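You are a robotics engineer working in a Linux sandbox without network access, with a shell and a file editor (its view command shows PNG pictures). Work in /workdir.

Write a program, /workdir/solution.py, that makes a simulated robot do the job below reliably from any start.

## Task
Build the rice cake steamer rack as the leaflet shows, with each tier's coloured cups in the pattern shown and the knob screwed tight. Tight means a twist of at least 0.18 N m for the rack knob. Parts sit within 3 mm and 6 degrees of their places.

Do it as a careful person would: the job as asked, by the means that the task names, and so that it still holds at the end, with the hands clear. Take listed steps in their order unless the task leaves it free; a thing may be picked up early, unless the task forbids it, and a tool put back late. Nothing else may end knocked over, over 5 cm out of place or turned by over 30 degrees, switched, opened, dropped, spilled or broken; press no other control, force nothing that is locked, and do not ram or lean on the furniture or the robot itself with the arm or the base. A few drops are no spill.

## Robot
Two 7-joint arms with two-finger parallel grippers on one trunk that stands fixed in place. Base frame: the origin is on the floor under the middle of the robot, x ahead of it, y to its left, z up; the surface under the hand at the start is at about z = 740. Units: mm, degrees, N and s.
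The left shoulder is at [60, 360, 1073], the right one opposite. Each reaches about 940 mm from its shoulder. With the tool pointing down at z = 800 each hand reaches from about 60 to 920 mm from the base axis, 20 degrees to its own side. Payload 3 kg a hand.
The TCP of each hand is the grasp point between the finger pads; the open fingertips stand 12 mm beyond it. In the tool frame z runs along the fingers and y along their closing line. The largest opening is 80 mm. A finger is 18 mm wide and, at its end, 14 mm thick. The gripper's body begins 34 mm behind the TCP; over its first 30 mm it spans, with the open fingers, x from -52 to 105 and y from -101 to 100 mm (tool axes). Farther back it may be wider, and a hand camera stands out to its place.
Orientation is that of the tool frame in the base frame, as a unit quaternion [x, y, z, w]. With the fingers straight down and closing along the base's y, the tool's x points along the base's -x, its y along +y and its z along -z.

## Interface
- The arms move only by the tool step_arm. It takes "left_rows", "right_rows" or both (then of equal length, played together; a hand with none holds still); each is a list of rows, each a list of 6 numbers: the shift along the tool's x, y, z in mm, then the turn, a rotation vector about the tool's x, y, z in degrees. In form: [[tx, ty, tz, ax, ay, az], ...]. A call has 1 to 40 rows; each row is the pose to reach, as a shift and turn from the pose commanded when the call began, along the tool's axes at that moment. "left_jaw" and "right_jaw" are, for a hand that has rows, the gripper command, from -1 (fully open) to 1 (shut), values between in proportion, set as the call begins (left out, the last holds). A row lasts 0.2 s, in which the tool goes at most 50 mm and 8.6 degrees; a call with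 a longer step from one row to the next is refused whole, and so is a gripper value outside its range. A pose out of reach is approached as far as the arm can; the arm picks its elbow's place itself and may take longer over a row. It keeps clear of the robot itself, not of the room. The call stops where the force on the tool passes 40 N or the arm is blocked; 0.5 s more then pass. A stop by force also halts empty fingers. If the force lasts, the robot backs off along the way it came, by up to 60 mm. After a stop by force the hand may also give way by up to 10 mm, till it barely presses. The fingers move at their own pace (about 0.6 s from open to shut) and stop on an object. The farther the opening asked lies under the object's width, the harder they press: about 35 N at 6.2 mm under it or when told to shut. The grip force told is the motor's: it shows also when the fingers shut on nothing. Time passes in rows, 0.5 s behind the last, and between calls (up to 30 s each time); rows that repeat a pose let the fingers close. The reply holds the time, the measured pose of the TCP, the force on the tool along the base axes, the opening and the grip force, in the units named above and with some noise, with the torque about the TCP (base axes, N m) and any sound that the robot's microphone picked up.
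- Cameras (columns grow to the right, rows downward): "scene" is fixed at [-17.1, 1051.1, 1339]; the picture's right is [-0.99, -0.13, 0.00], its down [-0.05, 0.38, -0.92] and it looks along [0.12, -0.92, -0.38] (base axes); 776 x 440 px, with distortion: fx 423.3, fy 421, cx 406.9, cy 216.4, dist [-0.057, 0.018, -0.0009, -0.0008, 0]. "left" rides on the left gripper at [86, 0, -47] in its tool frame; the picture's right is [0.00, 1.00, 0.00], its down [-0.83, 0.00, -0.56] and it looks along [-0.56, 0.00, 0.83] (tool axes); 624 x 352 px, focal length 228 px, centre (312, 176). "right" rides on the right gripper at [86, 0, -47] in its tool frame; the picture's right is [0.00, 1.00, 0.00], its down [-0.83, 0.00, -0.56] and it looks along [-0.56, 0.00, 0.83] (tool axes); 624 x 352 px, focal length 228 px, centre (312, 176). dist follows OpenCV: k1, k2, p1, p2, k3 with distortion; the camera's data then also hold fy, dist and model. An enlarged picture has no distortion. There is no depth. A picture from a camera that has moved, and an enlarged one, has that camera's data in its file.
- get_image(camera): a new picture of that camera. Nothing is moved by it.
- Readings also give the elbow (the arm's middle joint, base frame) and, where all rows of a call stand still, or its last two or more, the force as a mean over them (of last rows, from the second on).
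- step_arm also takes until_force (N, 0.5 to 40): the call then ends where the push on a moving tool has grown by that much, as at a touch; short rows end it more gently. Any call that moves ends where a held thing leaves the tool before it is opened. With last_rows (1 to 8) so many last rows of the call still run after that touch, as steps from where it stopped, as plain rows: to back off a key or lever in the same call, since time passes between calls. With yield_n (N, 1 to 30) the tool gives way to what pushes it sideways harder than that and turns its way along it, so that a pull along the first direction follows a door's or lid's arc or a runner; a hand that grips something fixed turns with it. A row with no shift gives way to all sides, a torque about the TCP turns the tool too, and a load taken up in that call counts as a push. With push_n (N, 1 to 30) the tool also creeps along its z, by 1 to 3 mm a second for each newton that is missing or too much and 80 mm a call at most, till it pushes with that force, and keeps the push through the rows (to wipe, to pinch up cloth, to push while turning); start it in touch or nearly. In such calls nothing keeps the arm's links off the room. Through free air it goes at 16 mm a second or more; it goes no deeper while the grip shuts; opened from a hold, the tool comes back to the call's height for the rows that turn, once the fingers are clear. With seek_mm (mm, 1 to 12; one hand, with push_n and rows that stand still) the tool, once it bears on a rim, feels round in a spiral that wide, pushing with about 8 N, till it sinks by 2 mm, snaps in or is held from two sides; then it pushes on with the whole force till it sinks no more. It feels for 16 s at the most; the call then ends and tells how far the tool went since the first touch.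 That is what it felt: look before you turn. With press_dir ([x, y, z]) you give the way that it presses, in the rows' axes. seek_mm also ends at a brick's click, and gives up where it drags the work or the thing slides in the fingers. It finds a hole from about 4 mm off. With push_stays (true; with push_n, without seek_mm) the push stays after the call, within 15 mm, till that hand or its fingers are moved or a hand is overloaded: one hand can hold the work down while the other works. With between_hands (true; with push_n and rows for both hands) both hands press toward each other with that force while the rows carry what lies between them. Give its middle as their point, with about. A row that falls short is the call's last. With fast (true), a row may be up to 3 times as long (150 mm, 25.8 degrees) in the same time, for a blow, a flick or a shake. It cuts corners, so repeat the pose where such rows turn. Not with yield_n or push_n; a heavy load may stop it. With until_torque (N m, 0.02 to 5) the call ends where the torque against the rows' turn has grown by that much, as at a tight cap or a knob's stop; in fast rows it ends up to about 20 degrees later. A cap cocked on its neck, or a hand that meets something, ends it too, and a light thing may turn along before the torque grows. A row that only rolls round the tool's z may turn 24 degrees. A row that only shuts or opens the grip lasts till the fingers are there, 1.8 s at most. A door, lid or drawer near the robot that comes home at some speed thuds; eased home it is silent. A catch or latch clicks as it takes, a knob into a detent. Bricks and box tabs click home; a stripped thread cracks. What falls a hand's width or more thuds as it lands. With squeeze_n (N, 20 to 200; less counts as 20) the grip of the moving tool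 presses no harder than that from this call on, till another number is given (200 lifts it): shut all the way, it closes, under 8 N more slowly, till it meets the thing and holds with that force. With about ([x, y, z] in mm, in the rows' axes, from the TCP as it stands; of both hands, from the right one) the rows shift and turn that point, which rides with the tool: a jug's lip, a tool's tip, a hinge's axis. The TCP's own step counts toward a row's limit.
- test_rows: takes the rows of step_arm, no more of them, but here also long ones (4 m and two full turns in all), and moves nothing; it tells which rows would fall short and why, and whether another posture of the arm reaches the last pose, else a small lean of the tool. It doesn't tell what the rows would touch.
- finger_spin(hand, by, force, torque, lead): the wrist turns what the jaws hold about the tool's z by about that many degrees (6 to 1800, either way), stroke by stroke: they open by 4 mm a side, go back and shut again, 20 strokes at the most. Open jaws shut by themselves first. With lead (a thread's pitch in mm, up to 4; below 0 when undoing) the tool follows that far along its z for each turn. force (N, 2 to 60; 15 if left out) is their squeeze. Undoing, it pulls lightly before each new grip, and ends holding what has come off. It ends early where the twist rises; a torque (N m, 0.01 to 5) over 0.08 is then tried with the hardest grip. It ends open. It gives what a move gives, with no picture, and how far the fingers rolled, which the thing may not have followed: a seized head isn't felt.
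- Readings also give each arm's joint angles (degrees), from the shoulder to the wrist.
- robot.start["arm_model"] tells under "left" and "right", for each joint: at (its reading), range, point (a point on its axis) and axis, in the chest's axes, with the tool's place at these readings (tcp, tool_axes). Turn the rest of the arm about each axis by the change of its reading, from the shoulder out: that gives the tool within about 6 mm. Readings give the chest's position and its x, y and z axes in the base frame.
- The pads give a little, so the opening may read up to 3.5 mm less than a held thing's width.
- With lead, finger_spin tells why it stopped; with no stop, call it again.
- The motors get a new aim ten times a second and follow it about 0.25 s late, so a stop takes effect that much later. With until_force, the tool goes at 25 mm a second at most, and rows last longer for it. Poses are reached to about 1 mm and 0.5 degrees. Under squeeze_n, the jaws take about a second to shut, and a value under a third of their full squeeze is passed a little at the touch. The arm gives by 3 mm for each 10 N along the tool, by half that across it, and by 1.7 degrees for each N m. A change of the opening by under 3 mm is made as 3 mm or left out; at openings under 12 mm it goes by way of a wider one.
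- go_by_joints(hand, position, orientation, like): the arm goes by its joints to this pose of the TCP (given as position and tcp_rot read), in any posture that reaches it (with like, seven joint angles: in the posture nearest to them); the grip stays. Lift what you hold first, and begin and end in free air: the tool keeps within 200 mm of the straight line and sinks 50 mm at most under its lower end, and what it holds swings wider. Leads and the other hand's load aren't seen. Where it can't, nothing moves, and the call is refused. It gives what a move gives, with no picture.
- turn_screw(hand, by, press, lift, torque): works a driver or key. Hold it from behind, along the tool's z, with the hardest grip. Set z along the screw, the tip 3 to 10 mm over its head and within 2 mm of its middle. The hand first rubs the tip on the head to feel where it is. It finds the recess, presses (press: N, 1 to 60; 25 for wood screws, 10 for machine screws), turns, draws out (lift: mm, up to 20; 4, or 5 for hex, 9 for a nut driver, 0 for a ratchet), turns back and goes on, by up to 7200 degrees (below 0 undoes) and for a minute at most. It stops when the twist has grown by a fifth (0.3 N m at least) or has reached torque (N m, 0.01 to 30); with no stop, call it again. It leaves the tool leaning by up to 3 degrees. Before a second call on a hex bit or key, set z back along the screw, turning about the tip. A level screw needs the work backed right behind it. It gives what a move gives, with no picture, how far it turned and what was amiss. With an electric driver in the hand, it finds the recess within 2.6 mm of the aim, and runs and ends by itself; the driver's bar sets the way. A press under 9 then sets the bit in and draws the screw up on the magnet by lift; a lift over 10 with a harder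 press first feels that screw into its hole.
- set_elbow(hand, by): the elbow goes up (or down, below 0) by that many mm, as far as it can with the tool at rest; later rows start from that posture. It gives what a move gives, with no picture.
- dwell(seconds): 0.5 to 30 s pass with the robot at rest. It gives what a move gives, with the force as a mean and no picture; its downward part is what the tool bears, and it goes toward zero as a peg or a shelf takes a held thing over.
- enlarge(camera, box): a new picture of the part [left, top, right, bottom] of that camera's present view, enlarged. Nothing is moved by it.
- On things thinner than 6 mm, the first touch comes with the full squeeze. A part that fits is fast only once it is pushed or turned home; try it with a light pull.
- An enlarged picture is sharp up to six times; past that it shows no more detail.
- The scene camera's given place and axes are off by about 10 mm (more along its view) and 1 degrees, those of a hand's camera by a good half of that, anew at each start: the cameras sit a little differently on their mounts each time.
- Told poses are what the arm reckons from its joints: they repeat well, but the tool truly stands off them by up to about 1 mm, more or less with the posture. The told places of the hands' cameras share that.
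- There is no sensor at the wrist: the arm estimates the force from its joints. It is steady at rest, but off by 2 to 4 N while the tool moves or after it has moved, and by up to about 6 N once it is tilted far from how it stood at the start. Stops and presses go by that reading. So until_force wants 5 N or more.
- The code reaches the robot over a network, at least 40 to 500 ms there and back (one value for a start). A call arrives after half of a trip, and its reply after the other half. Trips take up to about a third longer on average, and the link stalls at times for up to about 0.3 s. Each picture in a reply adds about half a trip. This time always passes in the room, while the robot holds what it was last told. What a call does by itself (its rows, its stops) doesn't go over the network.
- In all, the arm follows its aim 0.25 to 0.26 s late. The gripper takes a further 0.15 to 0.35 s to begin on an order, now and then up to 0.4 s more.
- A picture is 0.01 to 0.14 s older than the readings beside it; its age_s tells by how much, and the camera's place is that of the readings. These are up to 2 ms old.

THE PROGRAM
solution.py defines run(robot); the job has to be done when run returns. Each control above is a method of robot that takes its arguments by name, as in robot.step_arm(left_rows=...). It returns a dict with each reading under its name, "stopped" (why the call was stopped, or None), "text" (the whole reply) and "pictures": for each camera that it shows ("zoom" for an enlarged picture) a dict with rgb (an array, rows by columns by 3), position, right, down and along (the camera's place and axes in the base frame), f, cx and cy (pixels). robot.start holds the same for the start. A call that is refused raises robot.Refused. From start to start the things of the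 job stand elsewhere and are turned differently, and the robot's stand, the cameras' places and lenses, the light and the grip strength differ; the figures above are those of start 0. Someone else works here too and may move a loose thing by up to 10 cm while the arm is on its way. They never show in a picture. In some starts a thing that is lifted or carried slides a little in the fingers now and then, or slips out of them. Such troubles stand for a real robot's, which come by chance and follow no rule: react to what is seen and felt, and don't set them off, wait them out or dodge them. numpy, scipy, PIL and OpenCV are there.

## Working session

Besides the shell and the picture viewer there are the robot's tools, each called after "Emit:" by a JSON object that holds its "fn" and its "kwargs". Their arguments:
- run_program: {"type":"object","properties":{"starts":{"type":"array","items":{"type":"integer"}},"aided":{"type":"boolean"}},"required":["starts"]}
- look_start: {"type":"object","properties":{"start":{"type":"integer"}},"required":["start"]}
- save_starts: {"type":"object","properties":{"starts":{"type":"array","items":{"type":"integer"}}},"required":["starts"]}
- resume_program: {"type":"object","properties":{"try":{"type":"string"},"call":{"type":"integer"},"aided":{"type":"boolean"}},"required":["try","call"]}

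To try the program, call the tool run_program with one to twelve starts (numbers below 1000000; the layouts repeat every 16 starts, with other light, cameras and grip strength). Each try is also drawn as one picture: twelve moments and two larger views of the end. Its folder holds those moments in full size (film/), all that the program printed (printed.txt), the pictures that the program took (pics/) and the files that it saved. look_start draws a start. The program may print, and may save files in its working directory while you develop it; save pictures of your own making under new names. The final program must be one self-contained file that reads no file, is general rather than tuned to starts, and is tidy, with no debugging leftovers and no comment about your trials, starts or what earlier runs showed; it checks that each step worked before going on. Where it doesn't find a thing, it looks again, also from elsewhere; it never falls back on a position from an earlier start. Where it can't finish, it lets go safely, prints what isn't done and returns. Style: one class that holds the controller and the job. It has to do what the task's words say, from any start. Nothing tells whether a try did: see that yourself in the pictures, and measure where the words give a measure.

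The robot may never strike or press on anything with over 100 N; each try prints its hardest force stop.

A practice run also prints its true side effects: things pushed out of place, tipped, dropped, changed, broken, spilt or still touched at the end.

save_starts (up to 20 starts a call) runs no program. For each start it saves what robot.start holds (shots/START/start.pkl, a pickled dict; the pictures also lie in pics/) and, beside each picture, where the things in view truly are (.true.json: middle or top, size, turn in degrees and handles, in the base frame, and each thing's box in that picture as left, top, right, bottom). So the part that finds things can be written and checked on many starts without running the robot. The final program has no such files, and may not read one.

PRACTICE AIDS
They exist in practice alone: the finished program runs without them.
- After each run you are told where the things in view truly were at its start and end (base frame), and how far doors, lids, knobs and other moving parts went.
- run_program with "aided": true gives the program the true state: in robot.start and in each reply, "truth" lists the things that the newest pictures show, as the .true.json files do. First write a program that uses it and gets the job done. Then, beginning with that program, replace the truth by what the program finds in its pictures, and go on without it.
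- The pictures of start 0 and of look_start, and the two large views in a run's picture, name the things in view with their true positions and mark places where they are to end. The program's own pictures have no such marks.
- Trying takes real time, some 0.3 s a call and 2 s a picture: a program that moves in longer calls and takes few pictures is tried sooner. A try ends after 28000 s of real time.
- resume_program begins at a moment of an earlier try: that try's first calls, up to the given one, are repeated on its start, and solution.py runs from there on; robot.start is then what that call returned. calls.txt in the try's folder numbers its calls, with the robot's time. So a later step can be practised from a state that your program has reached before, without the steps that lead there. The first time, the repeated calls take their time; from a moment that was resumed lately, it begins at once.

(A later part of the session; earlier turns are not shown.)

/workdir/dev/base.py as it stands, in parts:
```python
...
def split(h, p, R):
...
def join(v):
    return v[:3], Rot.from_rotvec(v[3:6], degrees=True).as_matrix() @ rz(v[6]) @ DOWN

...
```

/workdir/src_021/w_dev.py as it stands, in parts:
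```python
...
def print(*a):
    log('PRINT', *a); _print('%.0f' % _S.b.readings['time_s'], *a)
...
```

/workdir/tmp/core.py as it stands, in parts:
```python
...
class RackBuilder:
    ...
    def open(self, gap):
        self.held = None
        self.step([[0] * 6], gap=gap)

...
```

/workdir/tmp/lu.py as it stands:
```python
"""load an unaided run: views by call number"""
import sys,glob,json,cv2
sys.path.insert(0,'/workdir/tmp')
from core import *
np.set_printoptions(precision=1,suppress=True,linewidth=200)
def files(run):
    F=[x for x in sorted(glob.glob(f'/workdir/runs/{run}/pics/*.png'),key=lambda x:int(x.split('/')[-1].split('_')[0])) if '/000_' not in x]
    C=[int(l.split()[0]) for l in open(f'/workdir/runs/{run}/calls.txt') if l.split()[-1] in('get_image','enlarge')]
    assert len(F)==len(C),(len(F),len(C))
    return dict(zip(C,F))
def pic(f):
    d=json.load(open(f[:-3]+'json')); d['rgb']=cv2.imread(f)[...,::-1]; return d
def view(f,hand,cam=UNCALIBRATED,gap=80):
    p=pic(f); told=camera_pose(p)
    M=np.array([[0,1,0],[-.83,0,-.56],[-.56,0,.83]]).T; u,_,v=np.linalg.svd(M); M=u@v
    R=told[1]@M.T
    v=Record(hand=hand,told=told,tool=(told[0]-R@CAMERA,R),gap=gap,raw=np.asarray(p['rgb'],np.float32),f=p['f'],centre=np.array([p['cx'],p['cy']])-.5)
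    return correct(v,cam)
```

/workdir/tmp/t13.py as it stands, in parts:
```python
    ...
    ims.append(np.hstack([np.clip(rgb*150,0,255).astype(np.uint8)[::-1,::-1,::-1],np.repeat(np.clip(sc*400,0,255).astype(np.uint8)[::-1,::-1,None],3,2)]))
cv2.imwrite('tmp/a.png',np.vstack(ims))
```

Emit:
{"fn": "run_program", "kwargs": {"starts": [234,1008,1025,1042,1059,1076,1093,1110,1127,1144,1161,1179], "aided": false}}

```text
start 234: the program ran to its end; ended at 1070 s after 617 calls; force stops 0; side effects: none; picture: runs/023_start234/film.png
truly, at the start (base frame, mm): steamer rack base middle [583.0, 44.0, 800.0], turned -82.0 degrees; pink cake cup middle [652.0, 462.0, 759.0], turned 92.0 degrees; green cake cup middle [353.0, 210.0, 759.0], turned 64.0 degrees; pink cake cup middle [687.0, 386.0, 762.0], turned 8.0 degrees; green cake cup middle [428.0, 292.0, 762.0], turned -49.0 degrees; pink cake cup middle [451.0, 414.0, 762.0], turned -98.0 degrees; green cake cup middle [660.0, 226.0, 762.0], turned -147.0 degrees; yellow cake cup middle [481.0, 201.0, 762.0], turned 112.0 degrees; yellow cake cup middle [721.0, 511.0, 754.0], turned 95.0 degrees; purple cake cup middle [489.0, 519.0, 754.0], turned -21.0 degrees; yellow cake cup middle [572.0, 258.0, 762.0], turned -93.0 degrees; yellow cake cup middle [355.0, 396.0, 759.0], turned 80.0 degrees; purple cake cup middle [571.0, 408.0, 762.0], turned -90.0 degrees; spacer tube middle [381.0, -45.0, 766.0], turned 66.0 degrees; steamer rack tier middle [622.0, -247.0, 767.0], turned -88.0 degrees; rack knob middle [393.0, -295.0, 763.0], turned 2.0 degrees
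truly, at the end (base frame, mm): steamer rack base middle [586.0, 47.0, 800.0], turned -85.0 degrees; pink cake cup middle [528.0, 75.0, 770.0], turned -91.0 degrees; green cake cup middle [580.0, 112.0, 770.0], turned -162.0 degrees; pink cake cup middle [639.0, 85.0, 770.0], turned -57.0 degrees; green cake cup middle [534.0, 9.0, 770.0], turned 6.0 degrees; pink cake cup middle [593.0, -18.0, 770.0], turned -174.0 degrees; green cake cup middle [645.0, 20.0, 770.0], turned -151.0 degrees; yellow cake cup middle [645.0, 19.0, 826.0], turned -132.0 degrees; yellow cake cup middle [580.0, 109.0, 826.0], turned 3.0 degrees; purple cake cup middle [638.0, 82.0, 826.0], turned -84.0 degrees; yellow cake cup middle [593.0, -18.0, 826.0], turned -77.0 degrees; yellow cake cup middle [529.0, 73.0, 826.0], turned 39.0 degrees; purple cake cup middle [536.0, 8.0, 826.0], turned -73.0 degrees; spacer tube middle [586.0, 47.0, 782.0], turned 60.0 degrees; steamer rack tier middle [586.0, 47.0, 827.0], turned -84.0 degrees; rack knob middle [586.0, 47.0, 861.0], turned 40.0 degrees
Setback: the cup cannot be put in place as it is held
Setback: the cup did not go home
The knob takes 0.43 N m.
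The rack is built.

start 1008: the program ran to its end; ended at 816 s after 512 calls; force stops 0; side effects: none; picture: runs/023_start1008/film.png
truly, at the start (base frame, mm): steamer rack base middle [575.0, -172.0, 800.0], turned -87.0 degrees; pink cake cup middle [672.0, 173.0, 762.0], turned -108.0 degrees; green cake cup middle [405.0, 122.0, 762.0], turned 64.0 degrees; pink cake cup middle [715.0, 254.0, 759.0], turned 135.0 degrees; green cake cup middle [498.0, 126.0, 762.0], turned -90.0 degrees; pink cake cup middle [492.0, 206.0, 762.0], turned 55.0 degrees; green cake cup middle [688.0, 19.0, 762.0], turned 125.0 degrees; yellow cake cup middle [485.0, 18.0, 762.0], turned 95.0 degrees; yellow cake cup middle [696.0, 92.0, 762.0], turned 6.0 degrees; purple cake cup middle [413.0, 338.0, 754.0], turned -49.0 degrees; yellow cake cup middle [564.0, 46.0, 762.0], turned -172.0 degrees; yellow cake cup middle [576.0, 318.0, 754.0], turned -161.0 degrees; purple cake cup middle [580.0, 209.0, 762.0], turned -90.0 degrees; spacer tube middle [405.0, -233.0, 766.0], turned 18.0 degrees; steamer rack tier middle [598.0, -442.0, 767.0], turned 29.0 degrees; white cake box right side middle [568.0, 500.0, 741.0], turned to -0.0 degrees (shut 90.0, open 0.0)
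truly, at the end (base frame, mm): steamer rack base middle [575.0, -172.0, 800.0], turned -88.0 degrees; pink cake cup middle [629.0, -139.0, 770.0], turned -155.0 degrees; green cake cup middle [572.0, -108.0, 770.0], turned 96.0 degrees; pink cake cup middle [518.0, -141.0, 770.0], turned 109.0 degrees; pink cake cup middle [578.0, -237.0, 770.0], turned -22.0 degrees; green cake cup middle [520.0, -206.0, 770.0], turned 16.0 degrees; yellow cake cup middle [631.0, -200.0, 826.0], turned 57.0 degrees; yellow cake cup middle [574.0, -108.0, 826.0], turned 69.0 degrees; purple cake cup middle [521.0, -205.0, 826.0], turned -107.0 degrees; yellow cake cup middle [578.0, -235.0, 826.0], turned -169.0 degrees; yellow cake cup middle [518.0, -142.0, 826.0], turned 163.0 degrees; purple cake cup middle [629.0, -137.0, 826.0], turned -117.0 degrees; steamer rack tier middle [575.0, -172.0, 827.0], turned 32.0 degrees; rack knob middle [575.0, -172.0, 861.0], turned -54.0 degrees; white cake box inner wall middle [408.0, 610.0, 741.0], turned to -0.0 degrees (shut 90.0, open 0.0); white cake box wall top middle [435.0, 610.0, 741.0], turned to -0.0 degrees (shut 90.0, open 0.0)
truly, parts that move: white cake box right side turns from 90 (shut) to 0 (open) degrees: -0 at the start, -0 to -0 on the way, -0 at the end; white cake box right front ear turns from 90 (shut) to 0 (open) degrees: -0 at the start, -0 to -0 on the way, -0 at the end; white cake box right back ear turns from 90 (shut) to 0 (open) degrees: 0 at the start, 0 to 0 on the way, 0 at the end; white cake box inner wall turns from 90 (shut) to 0 (open) degrees: -0 at the start, -0 to -0 on the way, -0 at the end; white cake box wall top turns from 90 (shut) to 0 (open) degrees: -0 at the start, -0 to -0 on the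 way, -0 at the end
The knob takes 0.34 N m.
The rack is built.

start 1025: the program ran to its end; ended at 980 s after 607 calls; force stops 0; side effects: none; picture: runs/023_start1025/film.png
truly, at the start (base frame, mm): steamer rack base middle [552.0, -80.0, 800.0], turned -101.0 degrees; pink cake cup middle [377.0, 219.0, 762.0], turned -39.0 degrees; green cake cup middle [306.0, 117.0, 754.0], turned -10.0 degrees; pink cake cup middle [677.0, 365.0, 758.0], turned 34.0 degrees; green cake cup middle [661.0, 194.0, 762.0], turned 101.0 degrees; pink cake cup middle [326.0, 304.0, 759.0], turned 33.0 degrees; green cake cup middle [619.0, 97.0, 759.0], turned 28.0 degrees; yellow cake cup middle [474.0, 96.0, 759.0], turned 75.0 degrees; yellow cake cup middle [813.0, 223.0, 754.0], turned 158.0 degrees; purple cake cup middle [464.0, 429.0, 754.0], turned -8.0 degrees; yellow cake cup middle [591.0, 401.0, 754.0], turned -125.0 degrees; yellow cake cup middle [349.0, 401.0, 754.0], turned 110.0 degrees; purple cake cup middle [541.0, 313.0, 762.0], turned -90.0 degrees; steamer rack tier middle [537.0, -360.0, 767.0], turned -94.0 degrees; rack knob middle [360.0, -304.0, 763.0], turned 57.0 degrees; wide white board middle [500.0, 230.0, 744.0], turned -90.0 degrees
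truly, at the end (base frame, mm): steamer rack base middle [489.0, -93.0, 800.0], turned -102.0 degrees; pink cake cup middle [477.0, -156.0, 770.0], turned -105.0 degrees; green cake cup middle [538.0, -137.0, 770.0], turned -21.0 degrees; green cake cup middle [429.0, -113.0, 770.0], turned 140.0 degrees; yellow cake cup middle [501.0, -30.0, 826.0], turned 95.0 degrees; yellow cake cup middle [476.0, -154.0, 826.0], turned 59.0 degrees; purple cake cup middle [427.0, -113.0, 826.0], turned 4.0 degrees; yellow cake cup middle [536.0, -135.0, 826.0], turned -146.0 degrees; yellow cake cup middle [439.0, -50.0, 826.0], turned 69.0 degrees; purple cake cup middle [549.0, -72.0, 826.0], turned -135.0 degrees; steamer rack tier middle [489.0, -93.0, 827.0], turned -41.0 degrees; rack knob middle [489.0, -93.0, 861.0], turned 46.0 degrees; white cake box right front ear middle [411.0, 600.0, 741.0], turned to -0.0 degrees (shut 90.0, open 0.0); white cake box right side middle [518.0, 600.0, 741.0], turned to -0.0 degrees (shut 90.0, open 0.0); white cake box front wall middle [412.0, 710.0, 741.0], turned to -0.0 degrees (shut 90.0, open 0.0); white cake box wall top middle [385.0, 710.0, 741.0], turned to -0.0 degrees (shut 90.0, open 0.0)
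truly, parts that move: white cake box right lid wing turns from 90 (shut) to 0 (open) degrees: 0 at the start, 0 to 0 on the way, 0 at the end; white cake box right back ear turns from 90 (shut) to 0 (open) degrees: 0 at the start, 0 to 0 on the way, 0 at the end; white cake box right front ear turns from 90 (shut) to 0 (open) degrees: -0 at the start, -0 to -0 on the way, -0 at the end; white cake box right side turns from 90 (shut) to 0 (open) degrees: -0 at the start, -0 to -0 on the way, -0 at the end; white cake box front wall turns from 90 (shut) to 0 (open) degrees: -0 at the start, -0 to -0 on the way, -0 at the end; white cake box wall top turns from 90 (shut) to 0 (open) degrees: -0 at the start, -0 to -0 on the way, -0 at the end
Setback: the base is not in sight
The knob takes 0.45 N m.
The rack is built.

start 1042: the program ran to its end; ended at 818 s after 508 calls; force stops 0; side effects: none; picture: runs/023_start1042/film.png
truly, at the start (base frame, mm): steamer rack base middle [575.0, -103.0, 800.0], turned -91.0 degrees; pink cake cup middle [562.0, 73.0, 762.0], turned -92.0 degrees; green cake cup middle [409.0, 58.0, 762.0], turned -178.0 degrees; pink cake cup middle [496.0, 219.0, 762.0], turned 163.0 degrees; green cake cup middle [504.0, 152.0, 762.0], turned -92.0 degrees; pink cake cup middle [386.0, 227.0, 762.0], turned 147.0 degrees; green cake cup middle [556.0, 376.0, 754.0], turned -14.0 degrees; yellow cake cup middle [501.0, 69.0, 762.0], turned -92.0 degrees; yellow cake cup middle [874.0, 214.0, 754.0], turned -5.0 degrees; purple cake cup middle [473.0, 379.0, 754.0], turned 28.0 degrees; yellow cake cup middle [675.0, 142.0, 762.0], turned -16.0 degrees; yellow cake cup middle [422.0, 156.0, 762.0], turned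 -92.0 degrees; purple cake cup middle [591.0, 232.0, 762.0], turned -92.0 degrees; spacer tube middle [435.0, -458.0, 774.0], turned -94.0 degrees; steamer rack tier middle [518.0, -315.0, 767.0], turned 3.0 degrees; rack knob middle [374.0, -191.0, 755.0], turned -148.0 degrees
truly, at the end (base frame, mm): steamer rack base middle [577.0, -104.0, 800.0], turned -94.0 degrees; pink cake cup middle [635.0, -76.0, 770.0], turned -176.0 degrees; green cake cup middle [582.0, -39.0, 770.0], turned -122.0 degrees; pink cake cup middle [574.0, -168.0, 770.0], turned 90.0 degrees; green cake cup middle [520.0, -133.0, 770.0], turned -56.0 degrees; pink cake cup middle [524.0, -69.0, 770.0], turned -128.0 degrees; green cake cup middle [631.0, -141.0, 770.0], turned -38.0 degrees; yellow cake cup middle [571.0, -166.0, 826.0], turned -99.0 degrees; yellow cake cup middle [526.0, -67.0, 826.0], turned -51.0 degrees; purple cake cup middle [518.0, -130.0, 826.0], turned 73.0 degrees; yellow cake cup middle [584.0, -41.0, 826.0], turned -21.0 degrees; yellow cake cup middle [629.0, -142.0, 826.0], turned -107.0 degrees; purple cake cup middle [636.0, -77.0, 826.0], turned -98.0 degrees; steamer rack tier middle [577.0, -103.0, 827.0], turned 24.0 degrees; rack knob middle [577.0, -104.0, 861.0], turned -157.0 degrees; white cake box right front ear middle [461.0, 549.0, 741.0], turned to -0.0 degrees (shut 90.0, open 0.0)
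truly, parts that move: white cake box right front ear turns from 90 (shut) to 0 (open) degrees: -0 at the start, -0 to -0 on the way, -0 at the end
The knob takes 0.37 N m.
The rack is built.

start 1059: the program ran to its end; ended at 887 s after 530 calls; force stops 0; side effects: none; picture: runs/023_start1059/film.png
truly, at the start (base frame, mm): steamer rack base middle [572.0, -77.0, 800.0], turned -101.0 degrees; pink cake cup middle [591.0, 230.0, 762.0], turned -90.0 degrees; pink cake cup middle [458.0, 434.0, 754.0], turned -60.0 degrees; green cake cup middle [726.0, 312.0, 759.0], turned 115.0 degrees; pink cake cup middle [547.0, 456.0, 754.0], turned 82.0 degrees; green cake cup middle [520.0, 164.0, 762.0], turned 2.0 degrees; yellow cake cup middle [497.0, 243.0, 762.0], turned -6.0 degrees; yellow cake cup middle [709.0, 152.0, 762.0], turned 36.0 degrees; purple cake cup middle [424.0, 300.0, 762.0], turned -3.0 degrees; yellow cake cup middle [591.0, 147.0, 762.0], turned -90.0 degrees; yellow cake cup middle [425.0, 230.0, 762.0], turned -90.0 degrees; purple cake cup middle [591.0, 313.0, 762.0], turned -90.0 degrees; steamer rack tier middle [595.0, -336.0, 767.0], turned 6.0 degrees; rack knob middle [358.0, -375.0, 755.0], turned -35.0 degrees; wide white board middle [550.0, 230.0, 744.0], turned -90.0 degrees; white cake box right side middle [568.0, 600.0, 741.0], turned to -0.0 degrees (shut 90.0, open 0.0)
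truly, at the end (base frame, mm): steamer rack base middle [573.0, -76.0, 800.0], turned -106.0 degrees; green cake cup middle [511.0, -90.0, 770.0], turned -107.0 degrees; pink cake cup middle [555.0, -138.0, 770.0], turned -157.0 degrees; green cake cup middle [618.0, -123.0, 770.0], turned -24.0 degrees; yellow cake cup middle [556.0, -136.0, 826.0], turned -2.0 degrees; yellow cake cup middle [529.0, -31.0, 826.0], turned -10.0 degrees; purple cake cup middle [636.0, -60.0, 826.0], turned -49.0 degrees; yellow cake cup middle [618.0, -121.0, 826.0], turned -105.0 degrees; yellow cake cup middle [591.0, -15.0, 826.0], turned -95.0 degrees; purple cake cup middle [512.0, -92.0, 826.0], turned -85.0 degrees; steamer rack tier middle [573.0, -76.0, 827.0], turned 14.0 degrees; rack knob middle [573.0, -76.0, 861.0], turned -82.0 degrees; white cake box right front ear middle [461.0, 600.0, 741.0], turned to -0.0 degrees (shut 90.0, open 0.0); white cake box inner wall middle [408.0, 710.0, 741.0], turned to -0.0 degrees (shut 90.0, open 0.0); white cake box wall top middle [435.0, 710.0, 741.0], turned to -0.0 degrees (shut 90.0, open 0.0); white cake box front wall middle [462.0, 710.0, 741.0], turned to -0.0 degrees (shut 90.0, open 0.0)
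truly, parts that move: white cake box right side turns from 90 (shut) to 0 (open) degrees: -0 at the start, -0 to -0 on the way, -0 at the end; white cake box right front ear turns from 90 (shut) to 0 (open) degrees: -0 at the start, -0 to -0 on the way, -0 at the end; white cake box right back ear turns from 90 (shut) to 0 (open) degrees: 0 at the start, 0 to 0 on the way, 0 at the end; white cake box inner wall turns from 90 (shut) to 0 (open) degrees: -0 at the start, -0 to -0 on the way, -0 at the end; white cake box wall top turns from 90 (shut) to 0 (open) degrees: -0 at the start, -0 to -0 on the way, -0 at the end; white cake box front wall turns from 90 (shut) to 0 (open) degrees: -0 at the start, -0 to -0 on the way, -0 at the end
The knob takes 0.43 N m.
The rack is built.

start 1076: the program ran to its end; ended at 949 s after 564 calls; force stops 0; side effects: none; picture: runs/023_start1076/film.png
truly, at the start (base frame, mm): steamer rack base middle [492.0, 1.0, 800.0], turned -81.0 degrees; pink cake cup middle [276.0, 374.0, 759.0], turned -171.0 degrees; green cake cup middle [273.0, 186.0, 759.0], turned 86.0 degrees; pink cake cup middle [376.0, 475.0, 754.0], turned -149.0 degrees; green cake cup middle [291.0, 451.0, 754.0], turned 36.0 degrees; pink cake cup middle [606.0, 211.0, 762.0], turned 180.0 degrees; green cake cup middle [709.0, 335.0, 754.0], turned 8.0 degrees; yellow cake cup middle [414.0, 186.0, 762.0], turned 25.0 degrees; yellow cake cup middle [581.0, 298.0, 762.0], turned -117.0 degrees; purple cake cup middle [390.0, 337.0, 762.0], turned -173.0 degrees; yellow cake cup middle [492.0, 197.0, 762.0], turned -90.0 degrees; yellow cake cup middle [326.0, 280.0, 762.0], turned -90.0 degrees; purple cake cup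 middle [492.0, 363.0, 762.0], turned -90.0 degrees; spacer tube middle [355.0, 18.0, 766.0], turned 173.0 degrees; steamer rack tier middle [501.0, -233.0, 767.0], turned -178.0 degrees; rack knob middle [358.0, -404.0, 755.0], turned -65.0 degrees
truly, at the end (base frame, mm): steamer rack base middle [492.0, 3.0, 800.0], turned -83.0 degrees; pink cake cup middle [432.0, 28.0, 770.0], turned 7.0 degrees; green cake cup middle [441.0, -37.0, 770.0], turned -76.0 degrees; pink cake cup middle [499.0, -62.0, 770.0], turned 106.0 degrees; green cake cup middle [550.0, -23.0, 770.0], turned -53.0 degrees; yellow cake cup middle [501.0, -58.0, 826.0], turned 34.0 degrees; yellow cake cup middle [481.0, 67.0, 826.0], turned -135.0 degrees; purple cake cup middle [540.0, 43.0, 826.0], turned -176.0 degrees; yellow cake cup middle [551.0, -20.0, 826.0], turned -42.0 degrees; yellow cake cup middle [432.0, 27.0, 826.0], turned -102.0 degrees; purple cake cup middle [441.0, -36.0, 826.0], turned 158.0 degrees; steamer rack tier middle [491.0, 4.0, 827.0], turned -142.0 degrees; rack knob middle [492.0, 3.0, 861.0], turned 75.0 degrees; white cake box right front ear middle [361.0, 649.0, 741.0], turned to -0.0 degrees (shut 90.0, open 0.0); white cake box right side middle [468.0, 649.0, 741.0], turned to -0.0 degrees (shut 90.0, open 0.0); folded orange t-shirt middle [605.0, -575.0, 771.0], turned -89.0 degrees
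truly, parts that move: white cake box right front ear turns from 90 (shut) to 0 (open) degrees: -0 at the start, -0 to -0 on the way, -0 at the end; white cake box right side turns from 90 (shut) to 0 (open) degrees: -0 at the start, -0 to -0 on the way, -0 at the end
The knob takes 0.38 N m.
The rack is built.

start 1093: the program ran to its end; ended at 759 s after 507 calls; force stops 0; side effects: none; picture: runs/023_start1093/film.png
truly, at the start (base frame, mm): steamer rack base middle [579.0, 29.0, 800.0], turned -89.0 degrees; pink cake cup middle [484.0, 409.0, 758.0], turned -89.0 degrees; green cake cup middle [520.0, 206.0, 762.0], turned -80.0 degrees; pink cake cup middle [702.0, 466.0, 754.0], turned -131.0 degrees; green cake cup middle [488.0, 285.0, 762.0], turned 170.0 degrees; pink cake cup middle [608.0, 211.0, 762.0], turned -151.0 degrees; green cake cup middle [672.0, 293.0, 762.0], turned 69.0 degrees; yellow cake cup middle [353.0, 211.0, 758.0], turned 13.0 degrees; yellow cake cup middle [403.0, 465.0, 754.0], turned 129.0 degrees; purple cake cup middle [653.0, 366.0, 762.0], turned 179.0 degrees; yellow cake cup middle [598.0, 475.0, 754.0], turned -108.0 degrees; yellow cake cup middle [416.0, 308.0, 762.0], turned 11.0 degrees; purple cake cup middle [572.0, 355.0, 762.0], turned -90.0 degrees; spacer tube middle [446.0, -112.0, 766.0], turned 85.0 degrees; steamer rack tier middle [616.0, -330.0, 767.0], turned 8.0 degrees; rack knob middle [566.0, -116.0, 755.0], turned 55.0 degrees
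truly, at the end (base frame, mm): steamer rack base middle [582.0, 28.0, 800.0], turned -96.0 degrees; pink cake cup middle [531.0, 65.0, 770.0], turned -35.0 degrees; green cake cup middle [524.0, 1.0, 770.0], turned -36.0 degrees; green cake cup middle [635.0, -11.0, 770.0], turned 164.0 degrees; pink cake cup middle [576.0, -37.0, 770.0], turned 133.0 degrees; green cake cup middle [588.0, 92.0, 770.0], turned 64.0 degrees; yellow cake cup middle [578.0, -35.0, 826.0], turned -113.0 degrees; yellow cake cup middle [531.0, 64.0, 826.0], turned 14.0 degrees; purple cake cup middle [640.0, 54.0, 826.0], turned 124.0 degrees; yellow cake cup middle [588.0, 92.0, 826.0], turned -153.0 degrees; yellow cake cup middle [635.0, -9.0, 826.0], turned -15.0 degrees; purple cake cup middle [526.0, 2.0, 826.0], turned -74.0 degrees; steamer rack tier middle [583.0, 28.0, 827.0], turned 25.0 degrees; rack knob middle [582.0, 28.0, 861.0], turned -3.0 degrees; white cake box right front ear middle [461.0, 649.0, 741.0], turned to -0.0 degrees (shut 90.0, open 0.0); white cake box right side middle [568.0, 649.0, 741.0], turned to -0.0 degrees (shut 90.0, open 0.0)
truly, parts that move: white cake box right side turns from 90 (shut) to 0 (open) degrees: -0 at the start, -0 to -0 on the way, -0 at the end; white cake box right front ear turns from 90 (shut) to 0 (open) degrees: -0 at the start, -0 to -0 on the way, -0 at the end
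The knob takes 0.38 N m.
The rack is built.

start 1110: the program ran to its end; ended at 868 s after 528 calls; force stops 0; side effects: none; picture: runs/023_start1110/film.png
truly, at the start (base frame, mm): steamer rack base middle [557.0, 61.0, 800.0], turned -92.0 degrees; pink cake cup middle [542.0, 330.0, 762.0], turned -90.0 degrees; green cake cup middle [316.0, 253.0, 754.0], turned 26.0 degrees; pink cake cup middle [592.0, 556.0, 754.0], turned 61.0 degrees; green cake cup middle [392.0, 510.0, 754.0], turned 167.0 degrees; pink cake cup middle [634.0, 339.0, 762.0], turned 37.0 degrees; green cake cup middle [638.0, 212.0, 762.0], turned 31.0 degrees; yellow cake cup middle [441.0, 210.0, 762.0], turned 38.0 degrees; yellow cake cup middle [763.0, 384.0, 754.0], turned -55.0 degrees; purple cake cup middle [400.0, 406.0, 762.0], turned -21.0 degrees; yellow cake cup middle [542.0, 247.0, 762.0], turned -90.0 degrees; yellow cake cup middle [376.0, 330.0, 762.0], turned -90.0 degrees; purple cake cup middle [542.0, 413.0, 762.0], turned -90.0 degrees; spacer tube middle [370.0, -63.0, 750.0], turned -2.0 degrees; steamer rack tier middle [567.0, -242.0, 767.0], turned -87.0 degrees; wide white board middle [500.0, 330.0, 744.0], turned -90.0 degrees
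truly, at the end (base frame, mm): steamer rack base middle [558.0, 63.0, 800.0], turned -94.0 degrees; pink cake cup middle [617.0, 91.0, 770.0], turned -154.0 degrees; green cake cup middle [501.0, 36.0, 770.0], turned -78.0 degrees; pink cake cup middle [554.0, -2.0, 770.0], turned -23.0 degrees; green cake cup middle [563.0, 126.0, 770.0], turned 132.0 degrees; pink cake cup middle [506.0, 99.0, 770.0], turned 53.0 degrees; green cake cup middle [612.0, 26.0, 770.0], turned 27.0 degrees; yellow cake cup middle [611.0, 27.0, 826.0], turned 33.0 degrees; yellow cake cup middle [565.0, 126.0, 826.0], turned -49.0 degrees; purple cake cup middle [502.0, 35.0, 826.0], turned 4.0 degrees; yellow cake cup middle [554.0, 0.0, 826.0], turned -145.0 degrees; yellow cake cup middle [508.0, 98.0, 826.0], turned 136.0 degrees; purple cake cup middle [616.0, 91.0, 826.0], turned -145.0 degrees; steamer rack tier middle [559.0, 63.0, 827.0], turned -94.0 degrees; rack knob middle [558.0, 63.0, 861.0], turned 71.0 degrees; white cake box right front ear middle [411.0, 699.0, 741.0], turned to -0.0 degrees (shut 90.0, open 0.0)
truly, parts that move: white cake box right front ear turns from 90 (shut) to 0 (open) degrees: -0 at the start, -0 to -0 on the way, -0 at the end
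The knob takes 0.30 N m.
The rack is built.

start 1127: the program ran to its end; ended at 1013 s after 571 calls; force stops 0; side effects: none; picture: runs/023_start1127/film.png
truly, at the start (base frame, mm): steamer rack base middle [477.0, 72.0, 800.0], turned -83.0 degrees; pink cake cup middle [401.0, 343.0, 762.0], turned -27.0 degrees; green cake cup middle [271.0, 225.0, 758.0], turned -116.0 degrees; pink cake cup middle [689.0, 393.0, 754.0], turned 17.0 degrees; green cake cup middle [660.0, 304.0, 754.0], turned 82.0 degrees; pink cake cup middle [403.0, 535.0, 754.0], turned 178.0 degrees; green cake cup middle [562.0, 226.0, 762.0], turned 79.0 degrees; yellow cake cup middle [409.0, 247.0, 762.0], turned -90.0 degrees; yellow cake cup middle [561.0, 387.0, 762.0], turned -162.0 degrees; purple cake cup middle [606.0, 506.0, 754.0], turned -135.0 degrees; yellow cake cup middle [492.0, 247.0, 762.0], turned -90.0 degrees; yellow cake cup middle [260.0, 379.0, 754.0], turned 82.0 degrees; purple cake cup middle [492.0, 413.0, 762.0], turned -90.0 degrees; spacer tube middle [272.0, -292.0, 766.0], turned 177.0 degrees; steamer rack tier middle [425.0, -165.0, 767.0], turned 93.0 degrees; rack knob middle [259.0, -207.0, 755.0], turned 174.0 degrees
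truly, at the end (base frame, mm): steamer rack base middle [476.0, 73.0, 800.0], turned -84.0 degrees; pink cake cup middle [416.0, 100.0, 770.0], turned -132.0 degrees; green cake cup middle [470.0, 138.0, 770.0], turned 39.0 degrees; green cake cup middle [424.0, 36.0, 770.0], turned -35.0 degrees; yellow cake cup middle [535.0, 43.0, 826.0], turned -151.0 degrees; yellow cake cup middle [471.0, 135.0, 826.0], turned 172.0 degrees; purple cake cup middle [528.0, 108.0, 826.0], turned 170.0 degrees; yellow cake cup middle [482.0, 9.0, 826.0], turned -136.0 degrees; yellow cake cup middle [420.0, 100.0, 826.0], turned -24.0 degrees; purple cake cup middle [424.0, 36.0, 826.0], turned -75.0 degrees; steamer rack tier middle [476.0, 72.0, 827.0], turned 94.0 degrees; rack knob middle [476.0, 73.0, 861.0], turned -115.0 degrees; white cake box right front ear middle [361.0, 699.0, 741.0], turned to -0.0 degrees (shut 90.0, open 0.0); white cake box right side middle [468.0, 699.0, 741.0], turned to -0.0 degrees (shut 90.0, open 0.0); folded orange t-shirt middle [605.0, -525.0, 771.0], turned -89.0 degrees; folded grey t-shirt middle [615.0, -521.0, 750.0], turned -91.0 degrees
truly, parts that move: white cake box right front ear turns from 90 (shut) to 0 (open) degrees: -0 at the start, -0 to -0 on the way, -0 at the end; white cake box right side turns from 90 (shut) to 0 (open) degrees: -0 at the start, -0 to -0 on the way, -0 at the end
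Setback: the tier slipped out of the fingers
The knob takes 0.50 N m.
The rack is built.

start 1144: the program ran to its end; ended at 1426 s after 840 calls; force stops 0; side effects: none; picture: runs/023_start1144/film.png
truly, at the start (base frame, mm): steamer rack base middle [616.0, 49.0, 800.0], turned -86.0 degrees; pink cake cup middle [454.0, 329.0, 762.0], turned 99.0 degrees; green cake cup middle [506.0, 409.0, 762.0], turned -41.0 degrees; pink cake cup middle [674.0, 413.0, 762.0], turned -90.0 degrees; green cake cup middle [834.0, 363.0, 754.0], turned 35.0 degrees; pink cake cup middle [391.0, 232.0, 762.0], turned 12.0 degrees; green cake cup middle [689.0, 256.0, 762.0], turned 115.0 degrees; yellow cake cup middle [495.0, 231.0, 762.0], turned -107.0 degrees; yellow cake cup middle [844.0, 455.0, 754.0], turned 7.0 degrees; purple cake cup middle [700.0, 521.0, 754.0], turned -100.0 degrees; yellow cake cup middle [596.0, 210.0, 762.0], turned 72.0 degrees; yellow cake cup middle [373.0, 332.0, 758.0], turned 139.0 degrees; purple cake cup middle [591.0, 413.0, 762.0], turned -90.0 degrees; spacer tube middle [396.0, 144.0, 766.0], turned -119.0 degrees; steamer rack tier middle [591.0, -164.0, 767.0], turned 0.0 degrees; rack knob middle [427.0, -172.0, 763.0], turned 96.0 degrees
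truly, at the end (base frame, mm): steamer rack base middle [616.0, 49.0, 800.0], turned -86.0 degrees; pink cake cup middle [559.0, 77.0, 770.0], turned 123.0 degrees; green cake cup middle [675.0, 21.0, 770.0], turned -94.0 degrees; pink cake cup middle [620.0, -18.0, 773.0], turned -165.0 degrees; green cake cup middle [612.0, 113.0, 770.0], turned 50.0 degrees; pink cake cup middle [669.0, 84.0, 770.0], turned -24.0 degrees; green cake cup middle [562.0, 12.0, 771.0], turned 162.0 degrees; yellow cake cup middle [495.0, 231.0, 762.0], turned -107.0 degrees; yellow cake cup middle [844.0, 455.0, 754.0], turned 7.0 degrees; purple cake cup middle [700.0, 521.0, 754.0], turned -100.0 degrees; yellow cake cup middle [596.0, 210.0, 762.0], turned 72.0 degrees; yellow cake cup middle [373.0, 332.0, 758.0], turned 139.0 degrees; purple cake cup middle [591.0, 413.0, 762.0], turned -90.0 degrees; spacer tube middle [616.0, 49.0, 782.0], turned -113.0 degrees; steamer rack tier middle [600.0, -78.0, 791.0], turned 20.0 degrees; rack knob middle [427.0, -173.0, 763.0], turned 96.0 degrees
Setback: the tier slipped out of the fingers
Setback: no pink cup is in sight and in reach
Setback: no pink cup is in sight and in reach
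Setback: no pink cup is in sight and in reach
Setback: no pink cup is in sight and in reach
Setback: no pink cup is in sight and in reach
Setback: no pink cup is in sight and in reach
Setback: no pink cup is in sight and in reach
Setback: no pink cup is in sight and in reach
Setback: no pink cup is in sight and in reach
Setback: no pink cup is in sight and in reach
Setback: no pink cup is in sight and in reach
Setback: no pink cup is in sight and in reach
Setback: no pink cup is in sight and in reach
Setback: no pink cup is in sight and in reach
Setback: no pink cup is in sight and in reach
Setback: no pink cup is in sight and in reach
Setback: no pink cup is in sight and in reach
Setback: no pink cup is in sight and in reach
Setback: no pink cup is in sight and in reach
Setback: no pink cup is in sight and in reach
Setback: no pink cup is in sight and in reach
Setback: no pink cup is in sight and in reach
Setback: no pink cup is in sight and in reach
Setback: no pink cup is in sight and in reach
Setback: no pink cup is in sight and in reach
Setback: no pink cup is in sight and in reach
Setback: no pink cup is in sight and in reach
Setback: no pink cup is in sight and in reach
Setback: no pink cup is in sight and in reach
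Not done: lower cups, tier, upper cups, knob, tightening the knob.

start 1161: the program ran to its end; ended at 810 s after 517 calls; force stops 0; side effects: none; picture: runs/023_start1161/film.png
truly, at the start (base frame, mm): steamer rack base middle [586.0, -166.0, 800.0], turned -90.0 degrees; pink cake cup middle [541.0, 22.0, 762.0], turned 162.0 degrees; green cake cup middle [390.0, 8.0, 762.0], turned 19.0 degrees; pink cake cup middle [795.0, 116.0, 754.0], turned 46.0 degrees; green cake cup middle [508.0, 102.0, 762.0], turned -134.0 degrees; pink cake cup middle [620.0, 318.0, 754.0], turned -154.0 degrees; green cake cup middle [824.0, 208.0, 754.0], turned 53.0 degrees; yellow cake cup middle [698.0, 60.0, 762.0], turned 65.0 degrees; yellow cake cup middle [674.0, 215.0, 762.0], turned -128.0 degrees; purple cake cup middle [487.0, 184.0, 762.0], turned -137.0 degrees; yellow cake cup middle [623.0, -4.0, 759.0], turned -172.0 degrees; yellow cake cup middle [401.0, 228.0, 762.0], turned 94.0 degrees; purple cake cup middle [591.0, 213.0, 762.0], turned -90.0 degrees; spacer tube middle [709.0, -242.0, 766.0], turned -7.0 degrees; steamer rack tier middle [605.0, -425.0, 767.0], turned -72.0 degrees; rack knob middle [393.0, -469.0, 763.0], turned 138.0 degrees
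truly, at the end (base frame, mm): steamer rack base middle [588.0, -164.0, 800.0], turned -97.0 degrees; pink cake cup middle [581.0, -228.0, 770.0], turned 106.0 degrees; green cake cup middle [529.0, -188.0, 770.0], turned -78.0 degrees; pink cake cup middle [537.0, -126.0, 770.0], turned 89.0 degrees; green cake cup middle [641.0, -204.0, 770.0], turned -121.0 degrees; pink cake cup middle [646.0, -141.0, 770.0], turned 159.0 degrees; green cake cup middle [595.0, -100.0, 770.0], turned 17.0 degrees; yellow cake cup middle [581.0, -226.0, 826.0], turned -3.0 degrees; yellow cake cup middle [596.0, -100.0, 826.0], turned -146.0 degrees; purple cake cup middle [649.0, -139.0, 826.0], turned -174.0 degrees; yellow cake cup middle [537.0, -126.0, 826.0], turned -168.0 degrees; yellow cake cup middle [640.0, -203.0, 826.0], turned 78.0 degrees; purple cake cup middle [530.0, -188.0, 826.0], turned -137.0 degrees; steamer rack tier middle [588.0, -164.0, 827.0], turned -37.0 degrees; rack knob middle [588.0, -164.0, 861.0], turned -173.0 degrees; white cake box inner wall middle [408.0, 610.0, 741.0], turned to -0.0 degrees (shut 90.0, open 0.0)
truly, parts that move: white cake box inner wall turns from 90 (shut) to 0 (open) degrees: -0 at the start, -0 to -0 on the way, -0 at the end; white cake box right side turns from 90 (shut) to 0 (open) degrees: -0 at the start, -0 to -0 on the way, -0 at the end
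The knob takes 0.45 N m.
The rack is built.

start 1179: the program ran to its end; ended at 1045 s after 556 calls; force stops 0; side effects: none; picture: runs/023_start1179/film.png
truly, at the start (base frame, mm): steamer rack base middle [513.0, 69.0, 800.0], turned -86.0 degrees; pink cake cup middle [496.0, 336.0, 762.0], turned -37.0 degrees; green cake cup middle [305.0, 527.0, 754.0], turned 18.0 degrees; pink cake cup middle [585.0, 465.0, 759.0], turned -47.0 degrees; green cake cup middle [409.0, 330.0, 762.0], turned -90.0 degrees; pink cake cup middle [294.0, 213.0, 762.0], turned 158.0 degrees; green cake cup middle [612.0, 219.0, 762.0], turned 88.0 degrees; yellow cake cup middle [419.0, 252.0, 762.0], turned 115.0 degrees; yellow cake cup middle [414.0, 523.0, 754.0], turned -176.0 degrees; purple cake cup middle [355.0, 416.0, 762.0], turned -137.0 degrees; yellow cake cup middle [601.0, 360.0, 762.0], turned -94.0 degrees; yellow cake cup middle [537.0, 245.0, 762.0], turned -111.0 degrees; purple cake cup middle [492.0, 413.0, 762.0], turned -90.0 degrees; spacer tube middle [299.0, -147.0, 774.0], turned 88.0 degrees; steamer rack tier middle [487.0, -272.0, 767.0], turned 18.0 degrees; rack knob middle [329.0, -281.0, 763.0], turned -94.0 degrees
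truly, at the end (base frame, mm): steamer rack base middle [516.0, 68.0, 800.0], turned -88.0 degrees; green cake cup middle [514.0, 133.0, 770.0], turned 61.0 degrees; pink cake cup middle [570.0, 101.0, 770.0], turned -78.0 degrees; green cake cup middle [462.0, 33.0, 770.0], turned 147.0 degrees; pink cake cup middle [458.0, 99.0, 770.0], turned 70.0 degrees; yellow cake cup middle [519.0, 4.0, 826.0], turned 67.0 degrees; yellow cake cup middle [513.0, 132.0, 826.0], turned 136.0 degrees; purple cake cup middle [462.0, 33.0, 826.0], turned 56.0 degrees; yellow cake cup middle [460.0, 98.0, 826.0], turned -134.0 degrees; yellow cake cup middle [573.0, 38.0, 826.0], turned -116.0 degrees; purple cake cup middle [570.0, 103.0, 826.0], turned -138.0 degrees; steamer rack tier middle [515.0, 68.0, 827.0], turned 32.0 degrees; rack knob middle [516.0, 68.0, 861.0], turned -97.0 degrees; white cake box right front ear middle [361.0, 699.0, 741.0], turned to -0.0 degrees (shut 90.0, open 0.0); white cake box right side middle [468.0, 699.0, 741.0], turned to -0.0 degrees (shut 90.0, open 0.0); folded orange t-shirt middle [605.0, -525.0, 771.0], turned -89.0 degrees
truly, parts that move: white cake box right front ear turns from 90 (shut) to 0 (open) degrees: -0 at the start, -0 to -0 on the way, -0 at the end; white cake box right side turns from 90 (shut) to 0 (open) degrees: -0 at the start, -0 to -0 on the way, -0 at the end
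Setback: the cup did not go home
The knob takes 0.41 N m.
The rack is built.
```

View /workdir/runs/023_start1144/film.png

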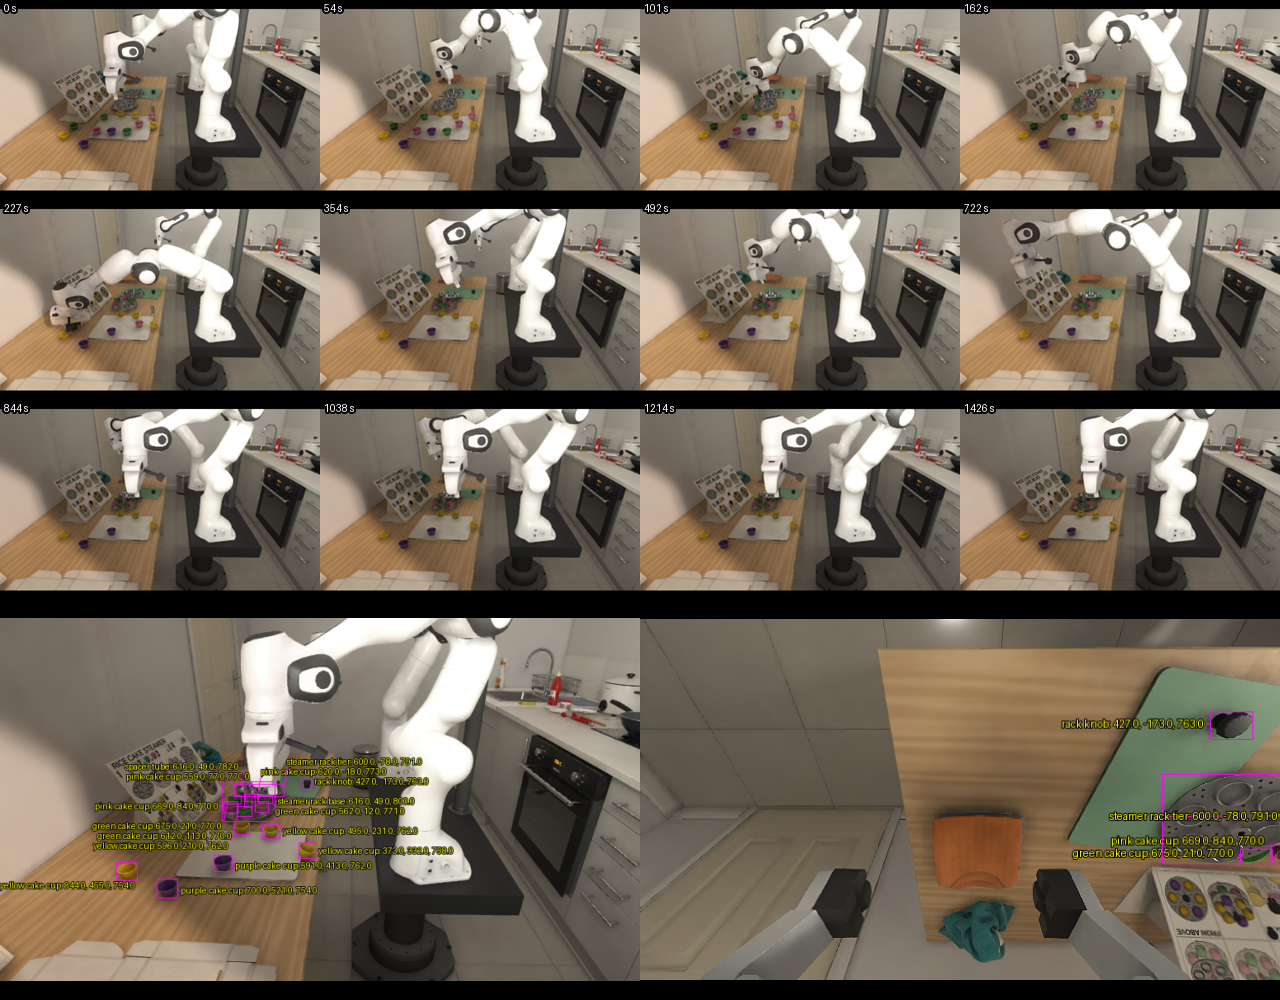

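```bash
cd /workdir; mkdir -p src_023 && cp src/*.py src_023/ && python - <<'E'
import sys
sys.path.insert(0,'tmp')
from lu import *
for run in ('023_start1144','023_start1127'):
    F=files(run); L=open(f'runs/{run}/calls.txt').read().split('\n')
    print(run,len(F)); print(' | '.join(' '.join(l.split()) for l in L[200:262]))
    print({k:v.split('/')[-1] for k,v in F.items() if 200<k<270})
E
```

```text
023_start1144 348
201 330.4 s step_arm | 202 330.6 s get_image | 203 332.9 s step_arm | 204 333.1 s get_image | 205 334.3 s step_arm | 206 337.6 s step_arm | 207 338.7 s step_arm | 208 339.8 s step_arm | 209 340.9 s step_arm | 210 342.1 s step_arm | 211 343.2 s step_arm | 212 345.3 s step_arm | 213 347.6 s step_arm | 214 349.4 s step_arm | 215 350.7 s step_arm | 216 354.2 s step_arm | 217 354.4 s get_image | 218 356.8 s step_arm | 219 357.1 s get_image | 220 359.6 s step_arm | 221 359.9 s get_image | 222 362.1 s step_arm | 223 362.3 s get_image | 224 366.3 s step_arm | 225 368.2 s step_arm | 226 368.5 s get_image | 227 370.9 s step_arm | 228 371.1 s get_image | 229 373.5 s step_arm | 230 373.7 s get_image | 231 375.7 s step_arm | 232 376.0 s get_image | 233 379.1 s step_arm | 234 379.4 s get_image | 235 382.5 s step_arm | 236 382.7 s get_image | 237 391.0 s step_arm | 238 391.2 s get_image | 239 393.4 s step_arm | 240 393.7 s get_image | 241 396.1 s step_arm | 242 396.3 s get_image | 243 398.6 s step_arm | 244 399.0 s get_image | 245 402.8 s step_arm | 246 404.8 s step_arm | 247 405.0 s get_image | 248 407.4 s step_arm | 249 407.6 s get_image | 250 410.8 s step_arm | 251 411.0 s get_image | 252 413.2 s step_arm | 253 413.5 s get_image | 254 415.9 s step_arm | 255 416.1 s get_image | 256 419.2 s step_arm | 257 419.5 s get_image | 258 425.6 s step_arm | 259 427.9 s go_by_joints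 | 260 430.9 s step_arm | 261 431.2 s get_image | 262 433.5 s step_arm
{202: '236_left.png', 204: '238_left.png', 217: '253_left.png', 219: '255_left.png', 221: '257_left.png', 223: '259_left.png', 226: '262_right.png', 228: '264_right.png', 230: '267_right.png', 232: '269_right.png', 234: '271_right.png', 236: '273_right.png', 238: '275_right.png', 240: '278_right.png', 242: '280_right.png', 244: '282_right.png', 247: '285_left.png', 249: '287_left.png', 251: '289_left.png', 253: '291_left.png', 255: '294_left.png', 257: '296_left.png', 261: '300_left.png', 263: '302_left.png', 265: '304_left.png', 267: '307_left.png'}
023_start1127 114
201 369.6 s step_arm | 202 373.0 s step_arm | 203 373.3 s get_image | 204 376.5 s step_arm | 205 376.8 s get_image | 206 378.8 s step_arm | 207 379.1 s get_image | 208 381.5 s step_arm | 209 381.8 s get_image | 210 384.2 s step_arm | 211 384.5 s get_image | 212 386.1 s step_arm | 213 387.4 s step_arm | 214 390.9 s step_arm | 215 392.4 s step_arm | 216 393.8 s step_arm | 217 395.4 s step_arm | 218 396.9 s step_arm | 219 401.4 s step_arm | 220 401.6 s get_image | 221 404.1 s step_arm | 222 404.4 s get_image | 223 406.9 s step_arm | 224 407.3 s get_image | 225 409.6 s step_arm | 226 409.9 s get_image | 227 413.3 s step_arm | 228 415.3 s step_arm | 229 415.6 s get_image | 230 418.0 s step_arm | 231 418.4 s get_image | 232 421.0 s step_arm | 233 421.4 s get_image | 234 423.7 s step_arm | 235 424.1 s get_image | 236 427.6 s step_arm | 237 427.9 s get_image | 238 431.2 s step_arm | 239 431.4 s get_image | 240 438.4 s step_arm | 241 438.7 s get_image | 242 441.1 s step_arm | 243 441.4 s get_image | 244 443.8 s step_arm | 245 444.1 s get_image | 246 447.5 s step_arm | 247 448.7 s step_arm | 248 449.9 s step_arm | 249 451.1 s step_arm | 250 452.3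 s step_arm | 251 453.5 s step_arm | 252 455.5 s step_arm | 253 457.9 s step_arm | 254 460.1 s step_arm | 255 460.4 s get_image | 256 461.9 s step_arm | 257 463.1 s step_arm | 258 464.4 s step_arm | 259 465.6 s step_arm | 260 466.8 s step_arm | 261 469.1 s step_arm | 262 472.6 s step_arm
{203: '241_left.png', 205: '243_left.png', 207: '245_left.png', 209: '247_left.png', 211: '249_left.png', 220: '259_left.png', 222: '261_left.png', 224: '263_left.png', 226: '265_left.png', 229: '269_right.png', 231: '271_right.png', 233: '273_right.png', 235: '275_right.png', 237: '277_right.png', 239: '279_right.png', 241: '282_right.png', 243: '284_right.png', 245: '286_right.png', 255: '296_right.png', 266: '308_right.png', 268: '310_right.png'}
```

```bash
cd /workdir && python - <<'E'
import sys
sys.path.insert(0,'tmp')
from lu import *
F=files('023_start1144')
ims=[cv2.imread(F[k]) for k in (204,217,223,226,234,236)]
for im,k in zip(ims,(204,217,223,226,234,236)): cv2.putText(im,str(k),(3,22),0,.7,(0,0,255),2)
cv2.imwrite('tmp/a.png',np.vstack([np.hstack(ims[i:i+2]) for i in (0,2,4)]))
E
```

```text
(no output)
```

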